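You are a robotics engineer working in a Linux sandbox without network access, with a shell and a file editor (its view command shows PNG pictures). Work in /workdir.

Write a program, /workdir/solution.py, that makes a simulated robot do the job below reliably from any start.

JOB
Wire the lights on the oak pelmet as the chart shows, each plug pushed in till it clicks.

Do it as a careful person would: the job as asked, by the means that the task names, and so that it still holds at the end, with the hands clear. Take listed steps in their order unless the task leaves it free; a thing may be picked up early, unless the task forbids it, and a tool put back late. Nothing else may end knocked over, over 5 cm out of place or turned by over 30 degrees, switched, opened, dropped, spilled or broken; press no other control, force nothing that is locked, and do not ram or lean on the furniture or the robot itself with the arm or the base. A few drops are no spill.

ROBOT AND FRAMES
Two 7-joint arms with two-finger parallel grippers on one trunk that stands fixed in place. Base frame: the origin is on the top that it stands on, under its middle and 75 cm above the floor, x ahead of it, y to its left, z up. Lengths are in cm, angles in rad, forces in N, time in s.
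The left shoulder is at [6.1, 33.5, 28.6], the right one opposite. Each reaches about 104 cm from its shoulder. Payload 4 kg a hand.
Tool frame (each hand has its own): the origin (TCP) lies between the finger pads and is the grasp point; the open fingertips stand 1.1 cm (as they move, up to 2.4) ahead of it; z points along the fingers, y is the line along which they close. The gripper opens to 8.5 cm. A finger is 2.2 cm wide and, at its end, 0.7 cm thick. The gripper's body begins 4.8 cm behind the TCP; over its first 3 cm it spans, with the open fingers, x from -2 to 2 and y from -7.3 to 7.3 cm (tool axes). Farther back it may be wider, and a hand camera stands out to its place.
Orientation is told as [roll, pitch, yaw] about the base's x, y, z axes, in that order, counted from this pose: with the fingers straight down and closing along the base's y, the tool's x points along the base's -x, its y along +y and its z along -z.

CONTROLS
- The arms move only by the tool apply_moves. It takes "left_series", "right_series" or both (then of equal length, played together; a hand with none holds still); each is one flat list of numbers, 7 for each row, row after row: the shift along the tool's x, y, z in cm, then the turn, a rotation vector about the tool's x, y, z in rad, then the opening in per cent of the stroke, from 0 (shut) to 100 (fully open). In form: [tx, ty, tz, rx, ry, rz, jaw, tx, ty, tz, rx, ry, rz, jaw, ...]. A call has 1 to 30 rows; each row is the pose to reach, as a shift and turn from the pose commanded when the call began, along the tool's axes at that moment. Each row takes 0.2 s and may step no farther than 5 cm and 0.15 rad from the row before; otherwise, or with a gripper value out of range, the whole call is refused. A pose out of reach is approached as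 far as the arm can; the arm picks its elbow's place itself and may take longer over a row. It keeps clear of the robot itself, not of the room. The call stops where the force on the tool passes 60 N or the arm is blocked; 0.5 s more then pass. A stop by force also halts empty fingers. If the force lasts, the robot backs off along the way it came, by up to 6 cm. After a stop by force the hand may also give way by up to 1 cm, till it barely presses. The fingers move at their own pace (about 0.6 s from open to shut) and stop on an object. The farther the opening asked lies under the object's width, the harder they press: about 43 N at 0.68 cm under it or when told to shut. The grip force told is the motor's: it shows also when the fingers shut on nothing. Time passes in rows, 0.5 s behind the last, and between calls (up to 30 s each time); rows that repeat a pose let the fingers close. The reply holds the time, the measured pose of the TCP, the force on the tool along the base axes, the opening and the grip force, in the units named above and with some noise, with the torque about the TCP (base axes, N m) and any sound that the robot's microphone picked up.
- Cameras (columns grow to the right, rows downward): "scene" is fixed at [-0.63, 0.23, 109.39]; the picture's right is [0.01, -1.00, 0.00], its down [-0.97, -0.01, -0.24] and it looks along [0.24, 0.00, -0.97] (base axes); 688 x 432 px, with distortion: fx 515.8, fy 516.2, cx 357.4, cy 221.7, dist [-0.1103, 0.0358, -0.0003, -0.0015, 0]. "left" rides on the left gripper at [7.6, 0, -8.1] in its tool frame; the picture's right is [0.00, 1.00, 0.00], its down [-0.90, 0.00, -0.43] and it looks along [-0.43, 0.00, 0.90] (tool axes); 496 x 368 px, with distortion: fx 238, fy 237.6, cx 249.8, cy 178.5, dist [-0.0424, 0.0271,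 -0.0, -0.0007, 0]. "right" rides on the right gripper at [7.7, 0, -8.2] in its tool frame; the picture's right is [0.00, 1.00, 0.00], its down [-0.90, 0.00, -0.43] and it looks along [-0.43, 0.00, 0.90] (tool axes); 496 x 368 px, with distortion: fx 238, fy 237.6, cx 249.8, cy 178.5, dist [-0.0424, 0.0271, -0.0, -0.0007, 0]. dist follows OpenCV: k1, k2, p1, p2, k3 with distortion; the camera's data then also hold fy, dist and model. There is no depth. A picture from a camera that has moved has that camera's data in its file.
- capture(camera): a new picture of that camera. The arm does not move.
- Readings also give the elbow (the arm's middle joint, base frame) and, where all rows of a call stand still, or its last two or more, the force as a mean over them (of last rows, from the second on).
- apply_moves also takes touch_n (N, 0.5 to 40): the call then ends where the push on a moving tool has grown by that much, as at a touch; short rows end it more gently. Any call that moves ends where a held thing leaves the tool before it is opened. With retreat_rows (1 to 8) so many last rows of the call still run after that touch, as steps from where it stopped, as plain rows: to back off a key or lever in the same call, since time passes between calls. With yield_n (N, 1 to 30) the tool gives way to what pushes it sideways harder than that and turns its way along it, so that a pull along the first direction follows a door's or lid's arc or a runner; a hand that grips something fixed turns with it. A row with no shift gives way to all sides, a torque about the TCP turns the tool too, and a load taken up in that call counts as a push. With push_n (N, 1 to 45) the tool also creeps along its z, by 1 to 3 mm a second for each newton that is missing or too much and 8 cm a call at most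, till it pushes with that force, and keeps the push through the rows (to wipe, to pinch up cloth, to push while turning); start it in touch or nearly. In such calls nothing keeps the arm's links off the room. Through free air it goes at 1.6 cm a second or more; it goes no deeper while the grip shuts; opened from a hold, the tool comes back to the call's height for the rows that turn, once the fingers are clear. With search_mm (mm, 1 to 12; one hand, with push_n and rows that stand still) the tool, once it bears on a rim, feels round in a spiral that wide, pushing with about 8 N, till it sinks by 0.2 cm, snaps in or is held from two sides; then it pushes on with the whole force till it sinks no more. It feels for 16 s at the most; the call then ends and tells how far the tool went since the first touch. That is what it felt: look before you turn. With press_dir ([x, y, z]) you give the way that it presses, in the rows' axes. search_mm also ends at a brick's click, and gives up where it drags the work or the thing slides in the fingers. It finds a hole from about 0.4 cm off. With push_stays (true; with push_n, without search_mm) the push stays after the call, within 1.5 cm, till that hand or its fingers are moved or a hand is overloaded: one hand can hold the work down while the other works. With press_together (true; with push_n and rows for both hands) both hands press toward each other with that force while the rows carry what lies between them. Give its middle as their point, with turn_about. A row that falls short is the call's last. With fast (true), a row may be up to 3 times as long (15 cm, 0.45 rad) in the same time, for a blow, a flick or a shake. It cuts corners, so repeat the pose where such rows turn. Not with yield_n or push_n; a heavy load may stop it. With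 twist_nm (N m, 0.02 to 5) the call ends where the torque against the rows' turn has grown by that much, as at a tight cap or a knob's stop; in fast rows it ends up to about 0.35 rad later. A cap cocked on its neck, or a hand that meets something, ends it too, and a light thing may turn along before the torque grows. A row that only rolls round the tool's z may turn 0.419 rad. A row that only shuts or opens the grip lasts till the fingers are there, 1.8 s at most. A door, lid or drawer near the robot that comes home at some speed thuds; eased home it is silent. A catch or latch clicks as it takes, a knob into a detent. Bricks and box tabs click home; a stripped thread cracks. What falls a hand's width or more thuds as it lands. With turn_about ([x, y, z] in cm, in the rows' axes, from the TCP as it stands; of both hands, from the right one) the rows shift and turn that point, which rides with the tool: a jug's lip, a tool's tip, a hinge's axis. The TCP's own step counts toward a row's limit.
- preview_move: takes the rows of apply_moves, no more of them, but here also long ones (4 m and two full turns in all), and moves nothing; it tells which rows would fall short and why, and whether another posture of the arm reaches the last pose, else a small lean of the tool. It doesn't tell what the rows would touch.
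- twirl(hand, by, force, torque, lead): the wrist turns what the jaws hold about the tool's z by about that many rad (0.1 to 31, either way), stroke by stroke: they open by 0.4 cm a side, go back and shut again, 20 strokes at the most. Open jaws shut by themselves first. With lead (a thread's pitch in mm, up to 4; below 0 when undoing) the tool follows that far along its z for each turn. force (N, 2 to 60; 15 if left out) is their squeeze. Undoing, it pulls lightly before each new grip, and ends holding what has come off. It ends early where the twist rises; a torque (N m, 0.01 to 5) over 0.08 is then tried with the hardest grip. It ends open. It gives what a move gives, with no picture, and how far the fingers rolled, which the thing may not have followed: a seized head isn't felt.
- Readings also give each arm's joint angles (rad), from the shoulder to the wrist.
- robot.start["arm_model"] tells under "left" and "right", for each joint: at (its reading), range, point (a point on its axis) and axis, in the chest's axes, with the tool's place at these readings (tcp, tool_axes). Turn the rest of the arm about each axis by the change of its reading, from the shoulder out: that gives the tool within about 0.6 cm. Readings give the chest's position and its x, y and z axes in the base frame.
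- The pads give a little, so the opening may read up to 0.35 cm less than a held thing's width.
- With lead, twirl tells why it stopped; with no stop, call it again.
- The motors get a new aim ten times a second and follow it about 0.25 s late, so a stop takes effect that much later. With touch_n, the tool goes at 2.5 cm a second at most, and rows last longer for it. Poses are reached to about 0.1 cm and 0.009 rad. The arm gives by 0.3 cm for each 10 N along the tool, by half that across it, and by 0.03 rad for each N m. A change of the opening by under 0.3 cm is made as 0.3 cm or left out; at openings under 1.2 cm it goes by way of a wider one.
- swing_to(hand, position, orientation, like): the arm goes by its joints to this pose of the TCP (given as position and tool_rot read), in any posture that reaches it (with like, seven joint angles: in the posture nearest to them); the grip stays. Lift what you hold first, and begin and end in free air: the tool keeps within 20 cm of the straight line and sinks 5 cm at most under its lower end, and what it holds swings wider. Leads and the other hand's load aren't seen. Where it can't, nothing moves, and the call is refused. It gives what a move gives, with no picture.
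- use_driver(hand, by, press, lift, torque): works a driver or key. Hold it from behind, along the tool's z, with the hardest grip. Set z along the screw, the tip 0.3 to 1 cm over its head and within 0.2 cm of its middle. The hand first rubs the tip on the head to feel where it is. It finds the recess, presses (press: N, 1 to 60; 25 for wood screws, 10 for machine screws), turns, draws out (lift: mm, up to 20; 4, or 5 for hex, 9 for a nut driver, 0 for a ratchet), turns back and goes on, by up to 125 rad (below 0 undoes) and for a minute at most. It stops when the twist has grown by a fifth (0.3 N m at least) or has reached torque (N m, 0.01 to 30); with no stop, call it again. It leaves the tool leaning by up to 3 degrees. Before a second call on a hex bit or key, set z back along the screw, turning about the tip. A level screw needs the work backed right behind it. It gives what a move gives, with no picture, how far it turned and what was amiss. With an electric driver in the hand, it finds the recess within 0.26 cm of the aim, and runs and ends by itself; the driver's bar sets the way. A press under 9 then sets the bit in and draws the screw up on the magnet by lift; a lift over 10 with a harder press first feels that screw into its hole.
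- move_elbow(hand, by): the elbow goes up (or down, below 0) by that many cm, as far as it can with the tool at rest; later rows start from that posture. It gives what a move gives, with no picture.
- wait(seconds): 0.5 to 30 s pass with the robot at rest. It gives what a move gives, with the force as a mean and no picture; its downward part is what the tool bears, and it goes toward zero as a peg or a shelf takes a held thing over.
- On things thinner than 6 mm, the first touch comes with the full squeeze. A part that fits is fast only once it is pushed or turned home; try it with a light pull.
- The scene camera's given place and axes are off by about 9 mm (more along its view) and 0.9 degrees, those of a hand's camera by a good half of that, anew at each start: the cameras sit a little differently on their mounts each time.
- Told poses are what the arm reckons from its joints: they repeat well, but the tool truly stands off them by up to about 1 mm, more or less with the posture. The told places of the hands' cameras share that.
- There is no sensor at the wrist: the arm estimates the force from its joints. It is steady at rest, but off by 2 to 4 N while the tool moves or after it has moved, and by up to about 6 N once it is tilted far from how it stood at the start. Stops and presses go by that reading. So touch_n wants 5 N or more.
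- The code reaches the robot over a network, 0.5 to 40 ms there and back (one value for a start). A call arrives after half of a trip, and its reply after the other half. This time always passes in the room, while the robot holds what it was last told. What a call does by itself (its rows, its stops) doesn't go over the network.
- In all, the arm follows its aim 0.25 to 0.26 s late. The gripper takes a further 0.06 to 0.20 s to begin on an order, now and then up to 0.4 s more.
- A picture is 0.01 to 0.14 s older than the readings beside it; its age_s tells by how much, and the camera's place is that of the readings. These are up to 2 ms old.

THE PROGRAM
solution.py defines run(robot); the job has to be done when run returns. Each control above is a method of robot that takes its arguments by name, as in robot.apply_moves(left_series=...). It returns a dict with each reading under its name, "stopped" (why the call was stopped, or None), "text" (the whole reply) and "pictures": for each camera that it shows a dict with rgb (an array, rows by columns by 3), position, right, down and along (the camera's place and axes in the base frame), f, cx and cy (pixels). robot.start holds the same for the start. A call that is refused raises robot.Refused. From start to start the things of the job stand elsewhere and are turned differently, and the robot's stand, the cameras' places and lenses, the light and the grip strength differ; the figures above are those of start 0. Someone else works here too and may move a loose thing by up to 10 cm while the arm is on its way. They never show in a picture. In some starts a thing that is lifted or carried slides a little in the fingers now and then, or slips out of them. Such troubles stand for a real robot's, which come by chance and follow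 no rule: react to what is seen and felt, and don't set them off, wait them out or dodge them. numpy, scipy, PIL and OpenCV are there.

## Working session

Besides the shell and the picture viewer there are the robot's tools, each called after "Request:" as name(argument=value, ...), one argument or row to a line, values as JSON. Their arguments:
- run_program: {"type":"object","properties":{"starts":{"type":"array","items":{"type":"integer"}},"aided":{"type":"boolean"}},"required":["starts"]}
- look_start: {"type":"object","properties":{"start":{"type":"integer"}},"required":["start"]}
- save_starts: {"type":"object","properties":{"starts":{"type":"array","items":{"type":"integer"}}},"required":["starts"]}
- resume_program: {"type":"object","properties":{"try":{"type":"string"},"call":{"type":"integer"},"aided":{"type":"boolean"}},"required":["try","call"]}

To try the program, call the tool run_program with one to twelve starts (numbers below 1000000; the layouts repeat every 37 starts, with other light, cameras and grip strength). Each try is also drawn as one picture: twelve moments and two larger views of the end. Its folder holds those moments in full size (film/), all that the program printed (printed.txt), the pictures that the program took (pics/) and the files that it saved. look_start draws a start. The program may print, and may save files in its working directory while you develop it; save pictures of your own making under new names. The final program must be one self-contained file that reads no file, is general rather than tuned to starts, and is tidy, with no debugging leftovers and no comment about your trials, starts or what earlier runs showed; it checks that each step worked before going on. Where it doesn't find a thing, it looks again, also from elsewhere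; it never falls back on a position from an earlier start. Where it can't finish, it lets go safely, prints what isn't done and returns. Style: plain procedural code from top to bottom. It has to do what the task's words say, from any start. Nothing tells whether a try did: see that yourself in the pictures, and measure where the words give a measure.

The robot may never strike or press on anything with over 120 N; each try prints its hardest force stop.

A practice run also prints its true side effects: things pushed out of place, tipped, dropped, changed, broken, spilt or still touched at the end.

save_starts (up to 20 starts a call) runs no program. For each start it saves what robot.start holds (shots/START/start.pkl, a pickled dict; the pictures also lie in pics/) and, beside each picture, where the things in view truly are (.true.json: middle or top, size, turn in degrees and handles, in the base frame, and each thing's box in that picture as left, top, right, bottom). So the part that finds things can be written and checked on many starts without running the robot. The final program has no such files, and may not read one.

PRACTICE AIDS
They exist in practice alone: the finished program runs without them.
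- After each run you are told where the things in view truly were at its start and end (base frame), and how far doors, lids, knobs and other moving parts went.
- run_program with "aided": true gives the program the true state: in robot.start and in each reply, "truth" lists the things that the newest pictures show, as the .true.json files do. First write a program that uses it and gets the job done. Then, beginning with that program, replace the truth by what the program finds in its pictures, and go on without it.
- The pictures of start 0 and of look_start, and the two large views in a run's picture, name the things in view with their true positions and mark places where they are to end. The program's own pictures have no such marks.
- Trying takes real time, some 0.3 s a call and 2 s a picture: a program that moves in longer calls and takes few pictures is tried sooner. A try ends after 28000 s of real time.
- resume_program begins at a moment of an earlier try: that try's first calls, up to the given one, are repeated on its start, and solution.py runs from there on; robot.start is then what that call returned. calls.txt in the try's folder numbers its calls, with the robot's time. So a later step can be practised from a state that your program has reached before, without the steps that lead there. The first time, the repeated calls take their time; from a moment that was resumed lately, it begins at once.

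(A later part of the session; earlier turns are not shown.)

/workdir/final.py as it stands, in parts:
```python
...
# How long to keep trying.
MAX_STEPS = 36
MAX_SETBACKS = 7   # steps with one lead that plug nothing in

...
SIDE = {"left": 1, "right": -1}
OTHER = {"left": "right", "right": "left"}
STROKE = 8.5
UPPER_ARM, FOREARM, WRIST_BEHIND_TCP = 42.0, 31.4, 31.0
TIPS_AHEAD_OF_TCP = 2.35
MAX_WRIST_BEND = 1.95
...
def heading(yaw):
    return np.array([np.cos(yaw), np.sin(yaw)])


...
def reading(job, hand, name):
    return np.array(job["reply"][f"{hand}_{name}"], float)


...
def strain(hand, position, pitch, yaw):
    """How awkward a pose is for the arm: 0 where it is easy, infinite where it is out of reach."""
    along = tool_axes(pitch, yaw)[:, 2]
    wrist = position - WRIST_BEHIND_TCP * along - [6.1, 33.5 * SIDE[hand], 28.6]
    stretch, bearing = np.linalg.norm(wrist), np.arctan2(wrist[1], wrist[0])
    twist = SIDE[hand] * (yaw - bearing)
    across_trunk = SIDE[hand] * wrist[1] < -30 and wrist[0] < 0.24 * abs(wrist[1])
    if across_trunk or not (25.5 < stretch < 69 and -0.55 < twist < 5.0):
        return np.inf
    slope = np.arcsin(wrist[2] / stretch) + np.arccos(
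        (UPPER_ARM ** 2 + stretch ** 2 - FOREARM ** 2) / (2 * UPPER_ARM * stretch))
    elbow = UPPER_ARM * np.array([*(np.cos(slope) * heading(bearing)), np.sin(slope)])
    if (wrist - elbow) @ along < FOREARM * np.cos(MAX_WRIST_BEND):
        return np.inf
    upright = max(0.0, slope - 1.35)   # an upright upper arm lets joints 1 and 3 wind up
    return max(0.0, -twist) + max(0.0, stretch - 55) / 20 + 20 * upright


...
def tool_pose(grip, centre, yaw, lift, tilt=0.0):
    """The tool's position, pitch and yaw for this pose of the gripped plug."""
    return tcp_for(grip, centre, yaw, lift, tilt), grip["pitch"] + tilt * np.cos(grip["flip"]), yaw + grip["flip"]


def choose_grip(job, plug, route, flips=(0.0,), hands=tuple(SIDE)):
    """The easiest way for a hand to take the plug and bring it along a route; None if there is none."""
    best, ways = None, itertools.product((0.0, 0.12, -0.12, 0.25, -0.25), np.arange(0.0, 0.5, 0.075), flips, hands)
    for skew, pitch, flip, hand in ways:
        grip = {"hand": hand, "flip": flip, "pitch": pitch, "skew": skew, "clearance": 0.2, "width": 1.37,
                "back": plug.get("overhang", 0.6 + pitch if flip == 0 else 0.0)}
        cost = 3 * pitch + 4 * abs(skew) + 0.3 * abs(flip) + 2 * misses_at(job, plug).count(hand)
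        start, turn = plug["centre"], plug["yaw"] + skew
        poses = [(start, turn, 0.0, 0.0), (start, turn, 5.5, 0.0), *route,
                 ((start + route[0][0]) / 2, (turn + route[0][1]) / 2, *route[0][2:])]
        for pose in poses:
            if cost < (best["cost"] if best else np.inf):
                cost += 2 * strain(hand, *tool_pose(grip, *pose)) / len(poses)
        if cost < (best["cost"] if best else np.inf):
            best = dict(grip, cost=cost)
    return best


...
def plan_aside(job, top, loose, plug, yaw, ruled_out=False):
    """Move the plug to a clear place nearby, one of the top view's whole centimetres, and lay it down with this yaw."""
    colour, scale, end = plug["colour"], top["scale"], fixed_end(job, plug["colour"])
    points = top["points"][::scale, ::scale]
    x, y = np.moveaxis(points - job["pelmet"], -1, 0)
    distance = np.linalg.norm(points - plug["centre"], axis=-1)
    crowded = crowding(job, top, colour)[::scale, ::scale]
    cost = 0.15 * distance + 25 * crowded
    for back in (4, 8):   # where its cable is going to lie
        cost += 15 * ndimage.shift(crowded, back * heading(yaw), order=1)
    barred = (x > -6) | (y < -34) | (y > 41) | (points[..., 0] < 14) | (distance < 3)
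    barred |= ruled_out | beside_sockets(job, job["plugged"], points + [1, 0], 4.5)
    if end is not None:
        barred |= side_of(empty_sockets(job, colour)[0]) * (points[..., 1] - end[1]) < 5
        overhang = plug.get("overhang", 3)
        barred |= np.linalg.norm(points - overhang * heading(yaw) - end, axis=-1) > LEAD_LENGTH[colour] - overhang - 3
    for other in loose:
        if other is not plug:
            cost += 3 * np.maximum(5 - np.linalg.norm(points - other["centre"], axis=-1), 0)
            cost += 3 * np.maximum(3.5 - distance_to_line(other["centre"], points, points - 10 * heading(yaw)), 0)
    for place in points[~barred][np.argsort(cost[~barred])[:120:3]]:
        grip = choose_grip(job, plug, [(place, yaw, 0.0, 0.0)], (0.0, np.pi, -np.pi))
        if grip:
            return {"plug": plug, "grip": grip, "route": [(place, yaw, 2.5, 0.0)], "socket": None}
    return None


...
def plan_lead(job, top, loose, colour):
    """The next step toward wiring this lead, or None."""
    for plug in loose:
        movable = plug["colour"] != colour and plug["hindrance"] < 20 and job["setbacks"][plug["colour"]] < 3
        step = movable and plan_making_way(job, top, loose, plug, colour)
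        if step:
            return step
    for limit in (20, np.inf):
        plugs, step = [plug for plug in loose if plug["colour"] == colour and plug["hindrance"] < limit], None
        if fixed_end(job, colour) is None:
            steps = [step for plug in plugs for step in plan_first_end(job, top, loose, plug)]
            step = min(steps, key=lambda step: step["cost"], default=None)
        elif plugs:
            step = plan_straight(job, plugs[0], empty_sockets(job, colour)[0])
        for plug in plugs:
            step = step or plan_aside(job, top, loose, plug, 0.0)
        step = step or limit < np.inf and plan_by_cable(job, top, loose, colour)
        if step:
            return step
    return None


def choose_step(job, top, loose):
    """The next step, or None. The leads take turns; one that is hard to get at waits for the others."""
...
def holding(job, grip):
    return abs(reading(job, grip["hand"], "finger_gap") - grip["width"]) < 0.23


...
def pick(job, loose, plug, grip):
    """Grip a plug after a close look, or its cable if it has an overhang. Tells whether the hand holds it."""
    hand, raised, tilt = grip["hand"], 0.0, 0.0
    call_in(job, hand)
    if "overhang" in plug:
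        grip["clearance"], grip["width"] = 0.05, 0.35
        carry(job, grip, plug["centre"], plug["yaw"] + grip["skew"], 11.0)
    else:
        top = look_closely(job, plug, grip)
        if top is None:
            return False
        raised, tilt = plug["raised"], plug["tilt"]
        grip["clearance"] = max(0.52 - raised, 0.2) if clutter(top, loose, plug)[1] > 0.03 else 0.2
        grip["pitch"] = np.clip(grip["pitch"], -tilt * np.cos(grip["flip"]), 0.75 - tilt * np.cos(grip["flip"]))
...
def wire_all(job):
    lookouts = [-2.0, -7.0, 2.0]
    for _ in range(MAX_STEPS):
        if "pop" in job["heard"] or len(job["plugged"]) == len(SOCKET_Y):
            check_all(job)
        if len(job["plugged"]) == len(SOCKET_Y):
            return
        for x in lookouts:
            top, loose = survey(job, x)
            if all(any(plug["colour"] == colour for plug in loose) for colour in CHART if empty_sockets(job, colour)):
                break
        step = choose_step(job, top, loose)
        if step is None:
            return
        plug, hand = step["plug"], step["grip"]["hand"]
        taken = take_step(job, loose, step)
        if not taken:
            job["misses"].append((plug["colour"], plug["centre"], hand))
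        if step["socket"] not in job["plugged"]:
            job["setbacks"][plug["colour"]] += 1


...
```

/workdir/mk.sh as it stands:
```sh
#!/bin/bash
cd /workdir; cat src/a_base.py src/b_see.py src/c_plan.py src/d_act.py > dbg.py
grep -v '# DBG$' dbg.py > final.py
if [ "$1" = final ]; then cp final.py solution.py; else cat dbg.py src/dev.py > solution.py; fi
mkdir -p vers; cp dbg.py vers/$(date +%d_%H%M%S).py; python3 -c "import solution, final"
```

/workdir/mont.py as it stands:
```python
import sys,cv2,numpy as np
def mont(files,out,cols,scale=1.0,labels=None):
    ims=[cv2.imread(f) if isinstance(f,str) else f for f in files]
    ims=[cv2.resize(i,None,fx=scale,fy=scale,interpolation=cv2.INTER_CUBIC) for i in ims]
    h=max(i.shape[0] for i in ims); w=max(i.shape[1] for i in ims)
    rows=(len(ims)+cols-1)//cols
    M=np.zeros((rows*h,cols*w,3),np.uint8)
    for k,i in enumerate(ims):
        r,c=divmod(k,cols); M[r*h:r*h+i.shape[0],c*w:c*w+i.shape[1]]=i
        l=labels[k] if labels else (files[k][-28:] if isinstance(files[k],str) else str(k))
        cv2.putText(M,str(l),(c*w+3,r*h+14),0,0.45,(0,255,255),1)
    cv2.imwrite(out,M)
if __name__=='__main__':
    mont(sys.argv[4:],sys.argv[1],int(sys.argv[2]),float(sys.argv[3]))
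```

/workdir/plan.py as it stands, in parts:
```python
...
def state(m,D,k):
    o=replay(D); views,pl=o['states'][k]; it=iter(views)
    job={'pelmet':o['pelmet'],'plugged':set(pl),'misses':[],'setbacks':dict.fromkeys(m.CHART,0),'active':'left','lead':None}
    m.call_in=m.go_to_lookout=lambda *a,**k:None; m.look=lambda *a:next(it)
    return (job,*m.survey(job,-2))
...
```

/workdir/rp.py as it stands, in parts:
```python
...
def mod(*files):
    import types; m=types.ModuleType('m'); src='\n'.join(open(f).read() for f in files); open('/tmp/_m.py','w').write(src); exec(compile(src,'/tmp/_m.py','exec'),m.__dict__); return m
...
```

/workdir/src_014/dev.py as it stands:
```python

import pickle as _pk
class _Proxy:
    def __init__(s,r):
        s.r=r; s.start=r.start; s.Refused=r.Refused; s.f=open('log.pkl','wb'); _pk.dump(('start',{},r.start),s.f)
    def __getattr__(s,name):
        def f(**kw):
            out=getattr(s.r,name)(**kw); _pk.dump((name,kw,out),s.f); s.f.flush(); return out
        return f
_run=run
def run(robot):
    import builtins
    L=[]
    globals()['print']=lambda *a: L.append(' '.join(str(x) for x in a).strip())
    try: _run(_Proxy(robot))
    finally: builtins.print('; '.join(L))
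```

Request:
resume_program(
  try="023_start206",
  call=324,
)

```text
start 206: the program ran to its end; ended at 1032 s after 339 calls; force stops 0; side effects: none; picture: runs/024_start206/film.png
truly, at the start (base frame, cm): black lead middle [24.5, 41.7, 0.7]; black plug middle [28.5, 37.4, 0.7], turned -93.0 degrees; red lead middle [15.1, 25.3, 0.3]; red plug middle [20.6, 32.0, 0.7], turned -67.0 degrees; red plug middle [23.8, 24.7, 0.7], turned -67.0 degrees; white lead middle [15.6, 5.3, 0.3]; white plug middle [17.8, 16.7, 0.7], turned -52.0 degrees; white plug middle [27.2, 5.0, 0.7], turned -52.0 degrees; blue lead middle [11.7, -16.4, 0.3]; blue plug middle [21.5, -8.5, 0.7], turned -93.0 degrees; blue plug middle [20.5, -25.4, 0.7], turned -93.0 degrees; yellow lead middle [20.8, -22.0, 0.3]; yellow plug middle [26.1, -14.6, 0.7], turned -69.0 degrees; yellow plug middle [29.0, -22.1, 0.7], turned -69.0 degrees; sealant gun middle [67.5, -4.0, 12.6], turned -180.0 degrees; upstand sample middle [68.0, -25.0, 12.5], turned -180.0 degrees
truly, at the end (base frame, cm): black lead middle [26.3, 38.5, 1.5]; black plug middle [33.1, 34.3, 3.1], turned -90.0 degrees; red lead middle [25.5, 12.6, 2.2]; red plug middle [33.1, 17.5, 3.1], turned -90.0 degrees; red plug middle [33.1, 7.7, 3.1], turned -90.0 degrees; white lead middle [25.1, 20.9, 1.5]; white plug middle [33.1, 30.7, 3.1], turned -91.0 degrees; white plug middle [33.1, 11.1, 3.1], turned -90.0 degrees; blue lead middle [20.4, -8.7, 0.7]; blue plug middle [18.8, -25.8, 0.7], turned -160.0 degrees; yellow lead middle [25.7, -1.3, 1.9]; yellow plug middle [33.0, 4.3, 3.1], turned -90.0 degrees; brass edge pull middle [35.9, -50.7, 2.3], turned -90.0 degrees; coin cup middle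 [27.1, -50.9, 2.7], turned -89.0 degrees; note clip middle [37.6, -45.0, 3.4], turned -90.0 degrees; cash drawer case middle [28.9, -71.5, 3.0], turned -90.0 degrees
p0.22 c0.05 l3 z2.58 F2 > z2.58 F2 gap0.14 0.14; p0.22 c-0.15 l3 z2.52 F4 > z2.52 F5 gap0.22 0.22; p0.45 c0.05 l3 z2.67 F4 > z2.66 F2 gap0.11 0.11; p0.45 c-0.15 l3 z2.54 F5 > z2.55 F6 gap0.14 0.11; p0.0 c0.05 r0 z2.40 F1 > z2.43 F0 gap0.29 0.29; p0.0 c-0.15 r0 z2.38 F-0 > z2.41 F1 gap0.29 0.29; p0.1 c-0.05 l3 z2.40 F2 > z2.44 F2 gap0.25 0.25; p0.22 c0.05 l3 z2.50 F2 > z2.54 F2 gap0.14 0.14; p0.22 c-0.15 l3 z2.50 F6 > z2.51 F6 gap0.22 0.14; p0.45 c0.05 l3 z2.67 F2 > z2.68 F2 gap0.11 0.11; p0.45 c-0.15 l3 z2.53 F5 > z2.53 F6 gap0.22 0.14; p0.0 c0.05 l3 z2.35 F2 > z2.36 F2 gap0.29 0.29; p0.0 c-0.15 l3 z2.35 F5 > z2.37 F4 gap0.29 0.29; p0.1 c-0.05 l3 z2.45 F3 > z2.45 F2 gap0.29 0.29; p0.22 c0.05 l3 z2.57 F2 > z2.57 F2 gap0.25 0.22; p0.22 c-0.15 l3 z2.48 F6 > z2.49 F5 gap0.22 0.22; p0.45 c0.05 l3 z2.64 F4 > z2.63 F4 gap0.22 0.22; p0.45 c-0.15 l3 z2.54 F6 > z2.54 F8 gap0.22 0.22; p0.0 c0.05 l3 z2.40 F1 > z2.43 F1 gap0.29 0.29; p0.0 c-0.15 l3 z2.33 F4 > z2.34 F6 gap0.29 0.29; p0.1 c-0.05 l3 z2.42 F3 > z2.43 F2 gap0.25 0.25
```

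```bash
cd /workdir && ./mk.sh && tail -5 solution.py && cat > dead.py <<'E'
# where can a plug be gripped at all, by pitch limit
from view import *
m=mod('final.py')
def ok(c,yaw,pmax,flips,skews=(0,.25,-.25)):
    for h in m.SIDE:
        for f in flips:
            for pt in np.arange(0,pmax+.01,.075):
                for sk in skews:
                    g={'back':0.6+pt if f==0 else 0,'clearance':0.2,'pitch':pt,'flip':f}
                    if all(m.strain(h,*m.tool_pose(g,c,yaw+sk,l))<np.inf for l in (0,5.5)): return True
    return False
Y=np.arange(-44,1,4); yaws=np.arange(-np.pi,np.pi,np.pi/6)
for pmax in (0.45,0.75):
    print('pitch',pmax,'number of 12 yaws with no grip; y=',Y.tolist())
    for x in (26,23,20,17,14,11):
        print(x,[sum(not ok(np.array([x,y],float),w,pmax,(0,np.pi,-np.pi)) for w in yaws) for y in Y])
E
python3 dead.py
```

```text
    import builtins
    L=[]
    globals()['print']=lambda *a: L.append(' '.join(str(x) for x in a).strip())
    try: _run(_Proxy(robot))
    finally: builtins.print('; '.join(L))
pitch 0.45 number of 12 yaws with no grip; y= [-44, -40, -36, -32, -28, -24, -20, -16, -12, -8, -4, 0]
26 [0, 0, 0, 0, 0, 0, 0, 0, 0, 0, 0, 0]
23 [0, 0, 0, 0, 0, 0, 0, 0, 0, 0, 0, 0]
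20 [0, 0, 0, 1, 0, 0, 0, 0, 0, 0, 0, 0]
17 [1, 1, 4, 4, 2, 0, 0, 0, 0, 0, 0, 0]
14 [5, 8, 8, 6, 3, 0, 0, 0, 0, 0, 0, 0]
11 [9, 11, 8, 6, 4, 4, 0, 0, 0, 0, 0, 0]
pitch 0.75 number of 12 yaws with no grip; y= [-44, -40, -36, -32, -28, -24, -20, -16, -12, -8, -4, 0]
26 [0, 0, 0, 0, 0, 0, 0, 0, 0, 0, 0, 0]
23 [0, 0, 0, 0, 0, 0, 0, 0, 0, 0, 0, 0]
20 [0, 0, 0, 0, 0, 0, 0, 0, 0, 0, 0, 0]
17 [0, 0, 0, 0, 0, 0, 0, 0, 0, 0, 0, 0]
14 [0, 0, 0, 0, 0, 0, 0, 0, 0, 0, 0, 0]
11 [0, 0, 1, 2, 0, 0, 0, 0, 0, 0, 0, 0]
```

```bash
cd /workdir && python3 view.py s 023_start215 6 11; python3 view.py c 023_start215 312 323; python3 view.py c 023_start215 330 360
```

```text
312 r [30.12, -58.03, 19.83] [0.0, 0.1, -0.8] F [-3, 2, -3] 8.52
313 l [20.63, -28.96, 13.61] [-0.0, 0.0, -1.44] F [1, 0, 1] 8.52
314 l [25.06, -28.27, 9.12] [-0.0, 0.0, -1.44] F [2, 1, 1] 8.52
315 cap left []
316 l [18.72, -29.15, 9.18] [-0.0, 0.0, -1.44] F [1, 2, 2] 8.52 left hand out of reach, approached as far as the arm can: row 3 (row 3: the arm would meet the robot's body; s
317 cap left []
318 l [19.98, -21.36, 9.56] [0.0, -0.0, -1.43] F [3, 0, 1] 2.48
319 l [19.94, -21.39, 2.48] [0.0, 0.0, -1.43] F [2, 0, 1] 2.48
320 l [20.04, -21.36, 2.47] [0.0, 0.0, -1.43] F [2, 0, 1] 1.72
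321 l [19.96, -21.39, 2.56] [0.0, 0.0, -1.43] F [2, 0, 1] 2.27
322 l [19.98, -21.37, 7.55] [0.0, -0.0, -1.43] F [2, 2, 2] 2.27
330 r [29.98, -57.94, 20.03] [0.0, 0.1, -0.8] F [-1, 2, -2] 8.52
331 l [20.73, -28.89, 13.61] [-0.01, 0.0, -1.44] F [0, 2, 2] 8.52
332 l [25.18, -28.22, 9.15] [-0.01, -0.0, -1.44] F [0, 0, 1] 8.52
333 cap left []
334 l [18.75, -29.12, 9.21] [-0.0, -0.0, -1.44] F [4, 1, 2] 8.52 left hand out of reach, approached as far as the arm can: row 3 (row 3: the arm would meet the robot's body; s
335 cap left []
336 l [20.03, -21.39, 9.55] [0.0, 0.0, -1.44] F [2, 1, 1] 2.44
337 l [20.03, -21.46, 2.52] [0.0, 0.0, -1.45] F [2, 1, 2] 2.44
338 l [20.04, -21.46, 2.52] [0.0, 0.0, -1.45] F [2, 1, 2] 1.4
339 l [20.02, -21.47, 8.09] [-0.0, 0.0, -1.45] F [1, -1, 1] 1.4
340 l [28.51, -15.53, 8.01] [-0.0, -0.0, -0.0] F [1, 1, 0] 1.4
341 l [30.64, -15.52, 4.91] [-0.0, -0.0, -0.0] F [0, 1, 1] 1.4
342 l [30.87, -15.56, 5.05] [-0.0, -0.0, 0.0] F [0, 2, 2] 1.4
343 l [31.75, -15.52, 5.04] [-0.0, 0.0, 0.0] F [0, 1, 3] 1.4
344 l [31.76, -15.59, 5.05] [-0.0, 0.01, -0.0] F [-5, 3, 4] 1.4
345 l [31.77, -15.59, 5.06] [-0.0, 0.01, -0.01] F [-10, 3, 4] 1.4
346 l [31.78, -15.59, 5.07] [0.0, 0.02, -0.01] F [-14, 4, 5] 1.4
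347 l [30.89, -15.53, 5.1] [-0.0, 0.0, 0.0] F [1, 1, 0] 1.4
348 l [30.88, -15.55, 4.71] [-0.0, 0.0, 0.0] F [1, 1, 2] 1.4
349 l [31.74, -15.56, 4.69] [-0.0, 0.0, 0.0] F [1, 2, 2] 1.4
350 l [31.99, -15.51, 4.51] [0.0, 0.01, -0.0] F [-2, 3, -1] 1.4
351 l [32.15, -15.5, 4.51] [0.0, 0.01, 0.0] F [-4, 4, 0] 1.4
352 l [32.28, -15.46, 4.52] [0.0, 0.02, -0.0] F [-8, 4, 2] 1.4
353 l [32.69, -15.48, 4.52] [0.0, 0.01, -0.0] F [-8, 5, 2] 1.4 heard: snap
354 l [32.68, -15.48, 4.51] [0.0, 0.01, 0.0] F [-1, 3, -2] 1.4
355 l [32.69, -15.48, 4.52] [0.0, 0.01, 0.0] F [1, 2, 2] 2.37
356 l [32.79, -15.55, 9.69] [0.0, 0.0, 0.0] F [1, 1, 2] 2.37
357 l [32.78, -15.57, 11.06] [0.0, 0.0, 0.0] F [2, 0, 1] 2.37
358 l [32.62, -15.48, 12.03] [-0.0, 0.5, -0.0] F [2, 1, 2] 8.52
359 cap left []
```

View /workdir/v/a.png

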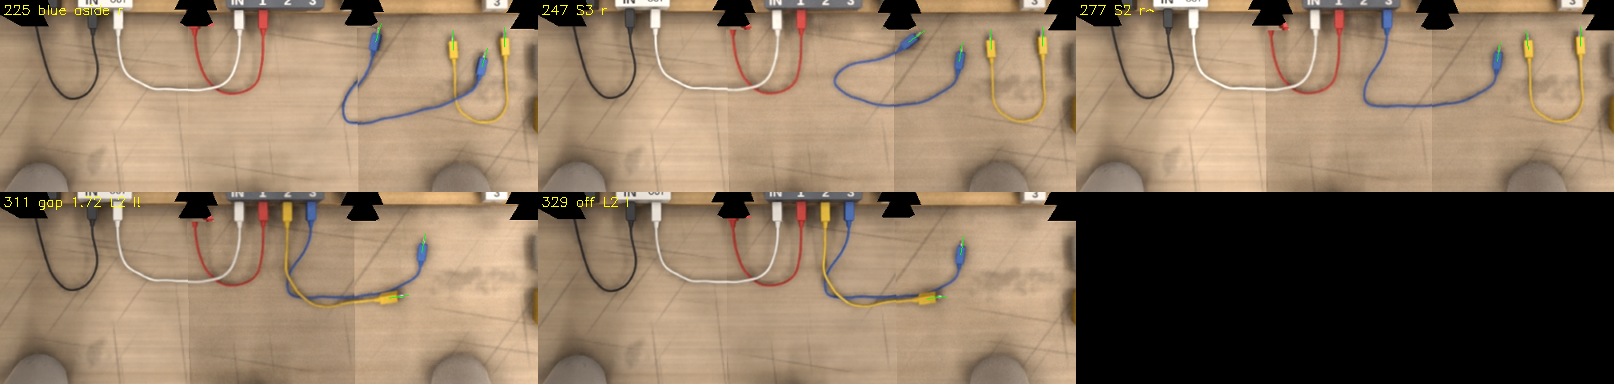

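```bash
cd /workdir && python3 - <<'E'
def sub(f,*pairs):
    s=open(f).read()
    for a,b in pairs:
        assert s.count(a)==1,a
        s=s.replace(a,b)
    open(f,'w').write(s)
sub('src/a_base.py',
 ("MAX_STEPS = 36\nMAX_SETBACKS = 7 ","MAX_STEPS = 45\nMAX_SETBACKS = 10 "),
 ("STROKE = 8.5\n","STROKE = 8.5\nSHOULDER = np.array([6.1, 33.5, 28.6])   # the left one\n"),
 ("along - [6.1, 33.5 * SIDE[hand], 28.6]","along - SHOULDER * [1, SIDE[hand], 1]"))
sub('src/c_plan.py',
 ('''def choose_grip(job, plug, route, flips=(0.0,), hands=tuple(SIDE)):
    """The easiest way for a hand to take the plug and bring it along a route; None if there is none."""
    best, ways = None, itertools.product((0.0, 0.12, -0.12, 0.25, -0.25), np.arange(0.0, 0.5, 0.075), flips, hands)
    for skew, pitch, flip, hand in ways:
        grip = {"hand": hand, "flip": flip, "pitch": pitch, "skew": skew, "clearance": 0.2, "width": 1.37,
''','''def choose_grip(job, plug, route, flips=(0.0,), hands=tuple(SIDE), max_pitch=0.5):
    """The easiest way for a hand to take the plug and bring it along a route; None if there is none."""
    best, skews = None, (0.0,) if "overhang" in plug else (0.0, 0.12, -0.12, 0.25, -0.25)
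    for skew, pitch, flip, hand in itertools.product(skews, np.arange(0.0, max_pitch, 0.075), flips, hands):
        grip = {"hand": hand, "flip": flip, "pitch": pitch, "skew": skew, "clearance": 0.2, "gaps": (1.14, 1.6),
'''),
 ('''    cost = 0.15 * distance + 25 * crowded
''','''    under_shoulder = np.maximum(17 - np.linalg.norm(abs(points) - SHOULDER[:2], axis=-1), 0)   # hard to reach
    cost = 0.15 * distance + 25 * crowded + under_shoulder
'''),
 ("(0.0, np.pi, -np.pi))\n","(0.0, np.pi, -np.pi), max_pitch=0.8)\n"),
 ("            step = step or plan_aside(job, top, loose, plug, 0.0)\n",
  "            step = step or plan_aside(job, top, loose, plug, 0.0) or plan_aside(job, top, loose, plug, plug[\"yaw\"])\n"))
sub('src/d_act.py',
 ('''    return abs(reading(job, grip["hand"], "finger_gap") - grip["width"]) < 0.23''','''    return grip["gaps"][0] < reading(job, grip["hand"], "finger_gap") < grip["gaps"][1]'''),
 ('''grip["clearance"], grip["width"] = 0.05, 0.35''','''grip["clearance"], grip["gaps"] = -0.1, (0.05, 0.8)   # with the fingertips on the bench'''),
 ('''            job["misses"].append((plug["colour"], plug["centre"], hand))''','''            tried_at = plug["centre"] - plug.get("overhang", 0) * heading(plug["yaw"])
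            job["misses"].append((plug["colour"], tried_at, hand))'''))
E
./mk.sh; awk 'length>120' final.py; cat > dead2.py <<'E'
from plan import *
m=mod('final.py'); job,top,loose=state(m,'023_start206',9); P=job['pelmet']; top['shares']['blue'][:]=0
for x,y in ((17.5,-25.5),(17,-31),(14,-27),(14,-20),(20,-30)):
    r=[]
    for yaw in (-2.4,-1.8,-1.3,-0.6,0,0.6,1.3):
        p={'colour':'blue','centre':np.array([x,y],float),'yaw':yaw}; t=time.time(); txt=''
        for n in range(4):
            s=m.choose_step(job,top,[p])
            if s is None: txt+='X'; break
            txt+=f"{s['grip']['hand'][0]}{s['grip']['pitch']*10:.0f}{'f'*(s['grip']['flip']!=0)}"+('S' if s['socket'] else '>')
            if s['socket']: break
            p={'colour':'blue','centre':s['route'][0][0],'yaw':s['route'][0][1]}
        r.append(f"{txt}({time.time()-t:.0f}s)")
    print(x,y,*r)
E
python3 dead2.py
```

```text
17.5 -25.5 l2f>r2S(0s) l2f>r2S(0s) l4f>l0S(1s) l2S(0s) l2S(0s) l2S(0s) l2S(0s)
17 -31 l2f>r2S(0s) l2f>r1S(1s) r8>r3S(0s) r6>r3S(0s) l2S(0s) l2S(0s) l2S(0s)
14 -27 l2f>r1S(1s) l4f>l0S(1s) r8f>l0S(1s) r8>l0S(0s) l2S(0s) l2S(0s) l4>l0S(0s)
14 -20 l2f>l0S(1s) l4f>l0S(1s) l8f>l0S(1s) l2S(0s) l2S(0s) r4S(0s) r4S(0s)
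20 -30 l1f>r3S(0s) l1f>r2S(0s) r8>r3S(0s) l2S(0s) r4S(0s) l1S(0s) l2S(0s)
```

```bash
cd /workdir; ls; wc -l src/*.py final.py solution.py; cat mk.sh; cat mkexp.py
```

```text
addtops.py
ana.py
ba.py
ba2.py
cal.py
dbg.py
dead.py
dead2.py
dist.py
endv.py
ex1.py
ex2.py
ex3.py
ex4.py
expo.py
expo2.py
expo3.py
final.py
hops.py
hops2.py
hops3.py
hops4.py
kin.py
lay.py
lib0.py
lieson.py
lieson2.py
lieson3.py
lo4.py
lo5.py
mk.sh
mkexp.py
mont.py
oor.py
pics
plan.py
pushes.py
pushes2.py
pv.py
rect.py
rp.py
runs
sh.py
sh2.py
shots
solution.py
src
src_014
st.py
start0
t1.py
t2.py
t3.py
t4.py
t5.py
t6.py
t7.py
t8.py
tone.py
v
vers
view.py
xs.py
xs2.py
   407 src/a_base.py
   129 src/b_see.py
   305 src/c_plan.py
   270 src/d_act.py
    16 src/dev.py
    27 src/dev1.py
    14 src/dev2.py
  1095 final.py
  1127 solution.py
  3390 total
#!/bin/bash
cd /workdir; cat src/a_base.py src/b_see.py src/c_plan.py src/d_act.py > dbg.py
grep -v '# DBG$' dbg.py > final.py
if [ "$1" = final ]; then cp final.py solution.py; else cat dbg.py src/dev.py > solution.py; fi
mkdir -p vers; cp dbg.py vers/$(date +%d_%H%M%S).py; python3 -c "import solution, final"
# build solution.py = dbg + a body that starts from the logged state of a run
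from view import *
D,call,body=sys.argv[1],int(sys.argv[2]),open(sys.argv[3]).read()
o=replay(D); mounts={v['hand']:np.array(v['mount']).tolist() for v in o['views'].values()}
k=max(i for i,s in enumerate(o['surveys']) if s[0]<=call)
pre=f'''
def run0(robot):
    job={{"robot":robot,"reply":robot.start,"heard":"","plugged":{o['states'][k][1]!r},"misses":[],"lead":None,"setbacks":dict.fromkeys(CHART,0),"pelmet":np.array({o['pelmet'].tolist()}),"active":"left"}}
    for hand in SIDE:
        job[hand]={{"pose":np.zeros(6),"gap":STROKE,"parked":False,"mount":np.array({mounts!r}[hand])}}
        adopt_measured_pose(job,hand)
    return job
'''
open('solution.py','w').write(open('dbg.py').read()+pre+body+open('src/dev.py').read())
```

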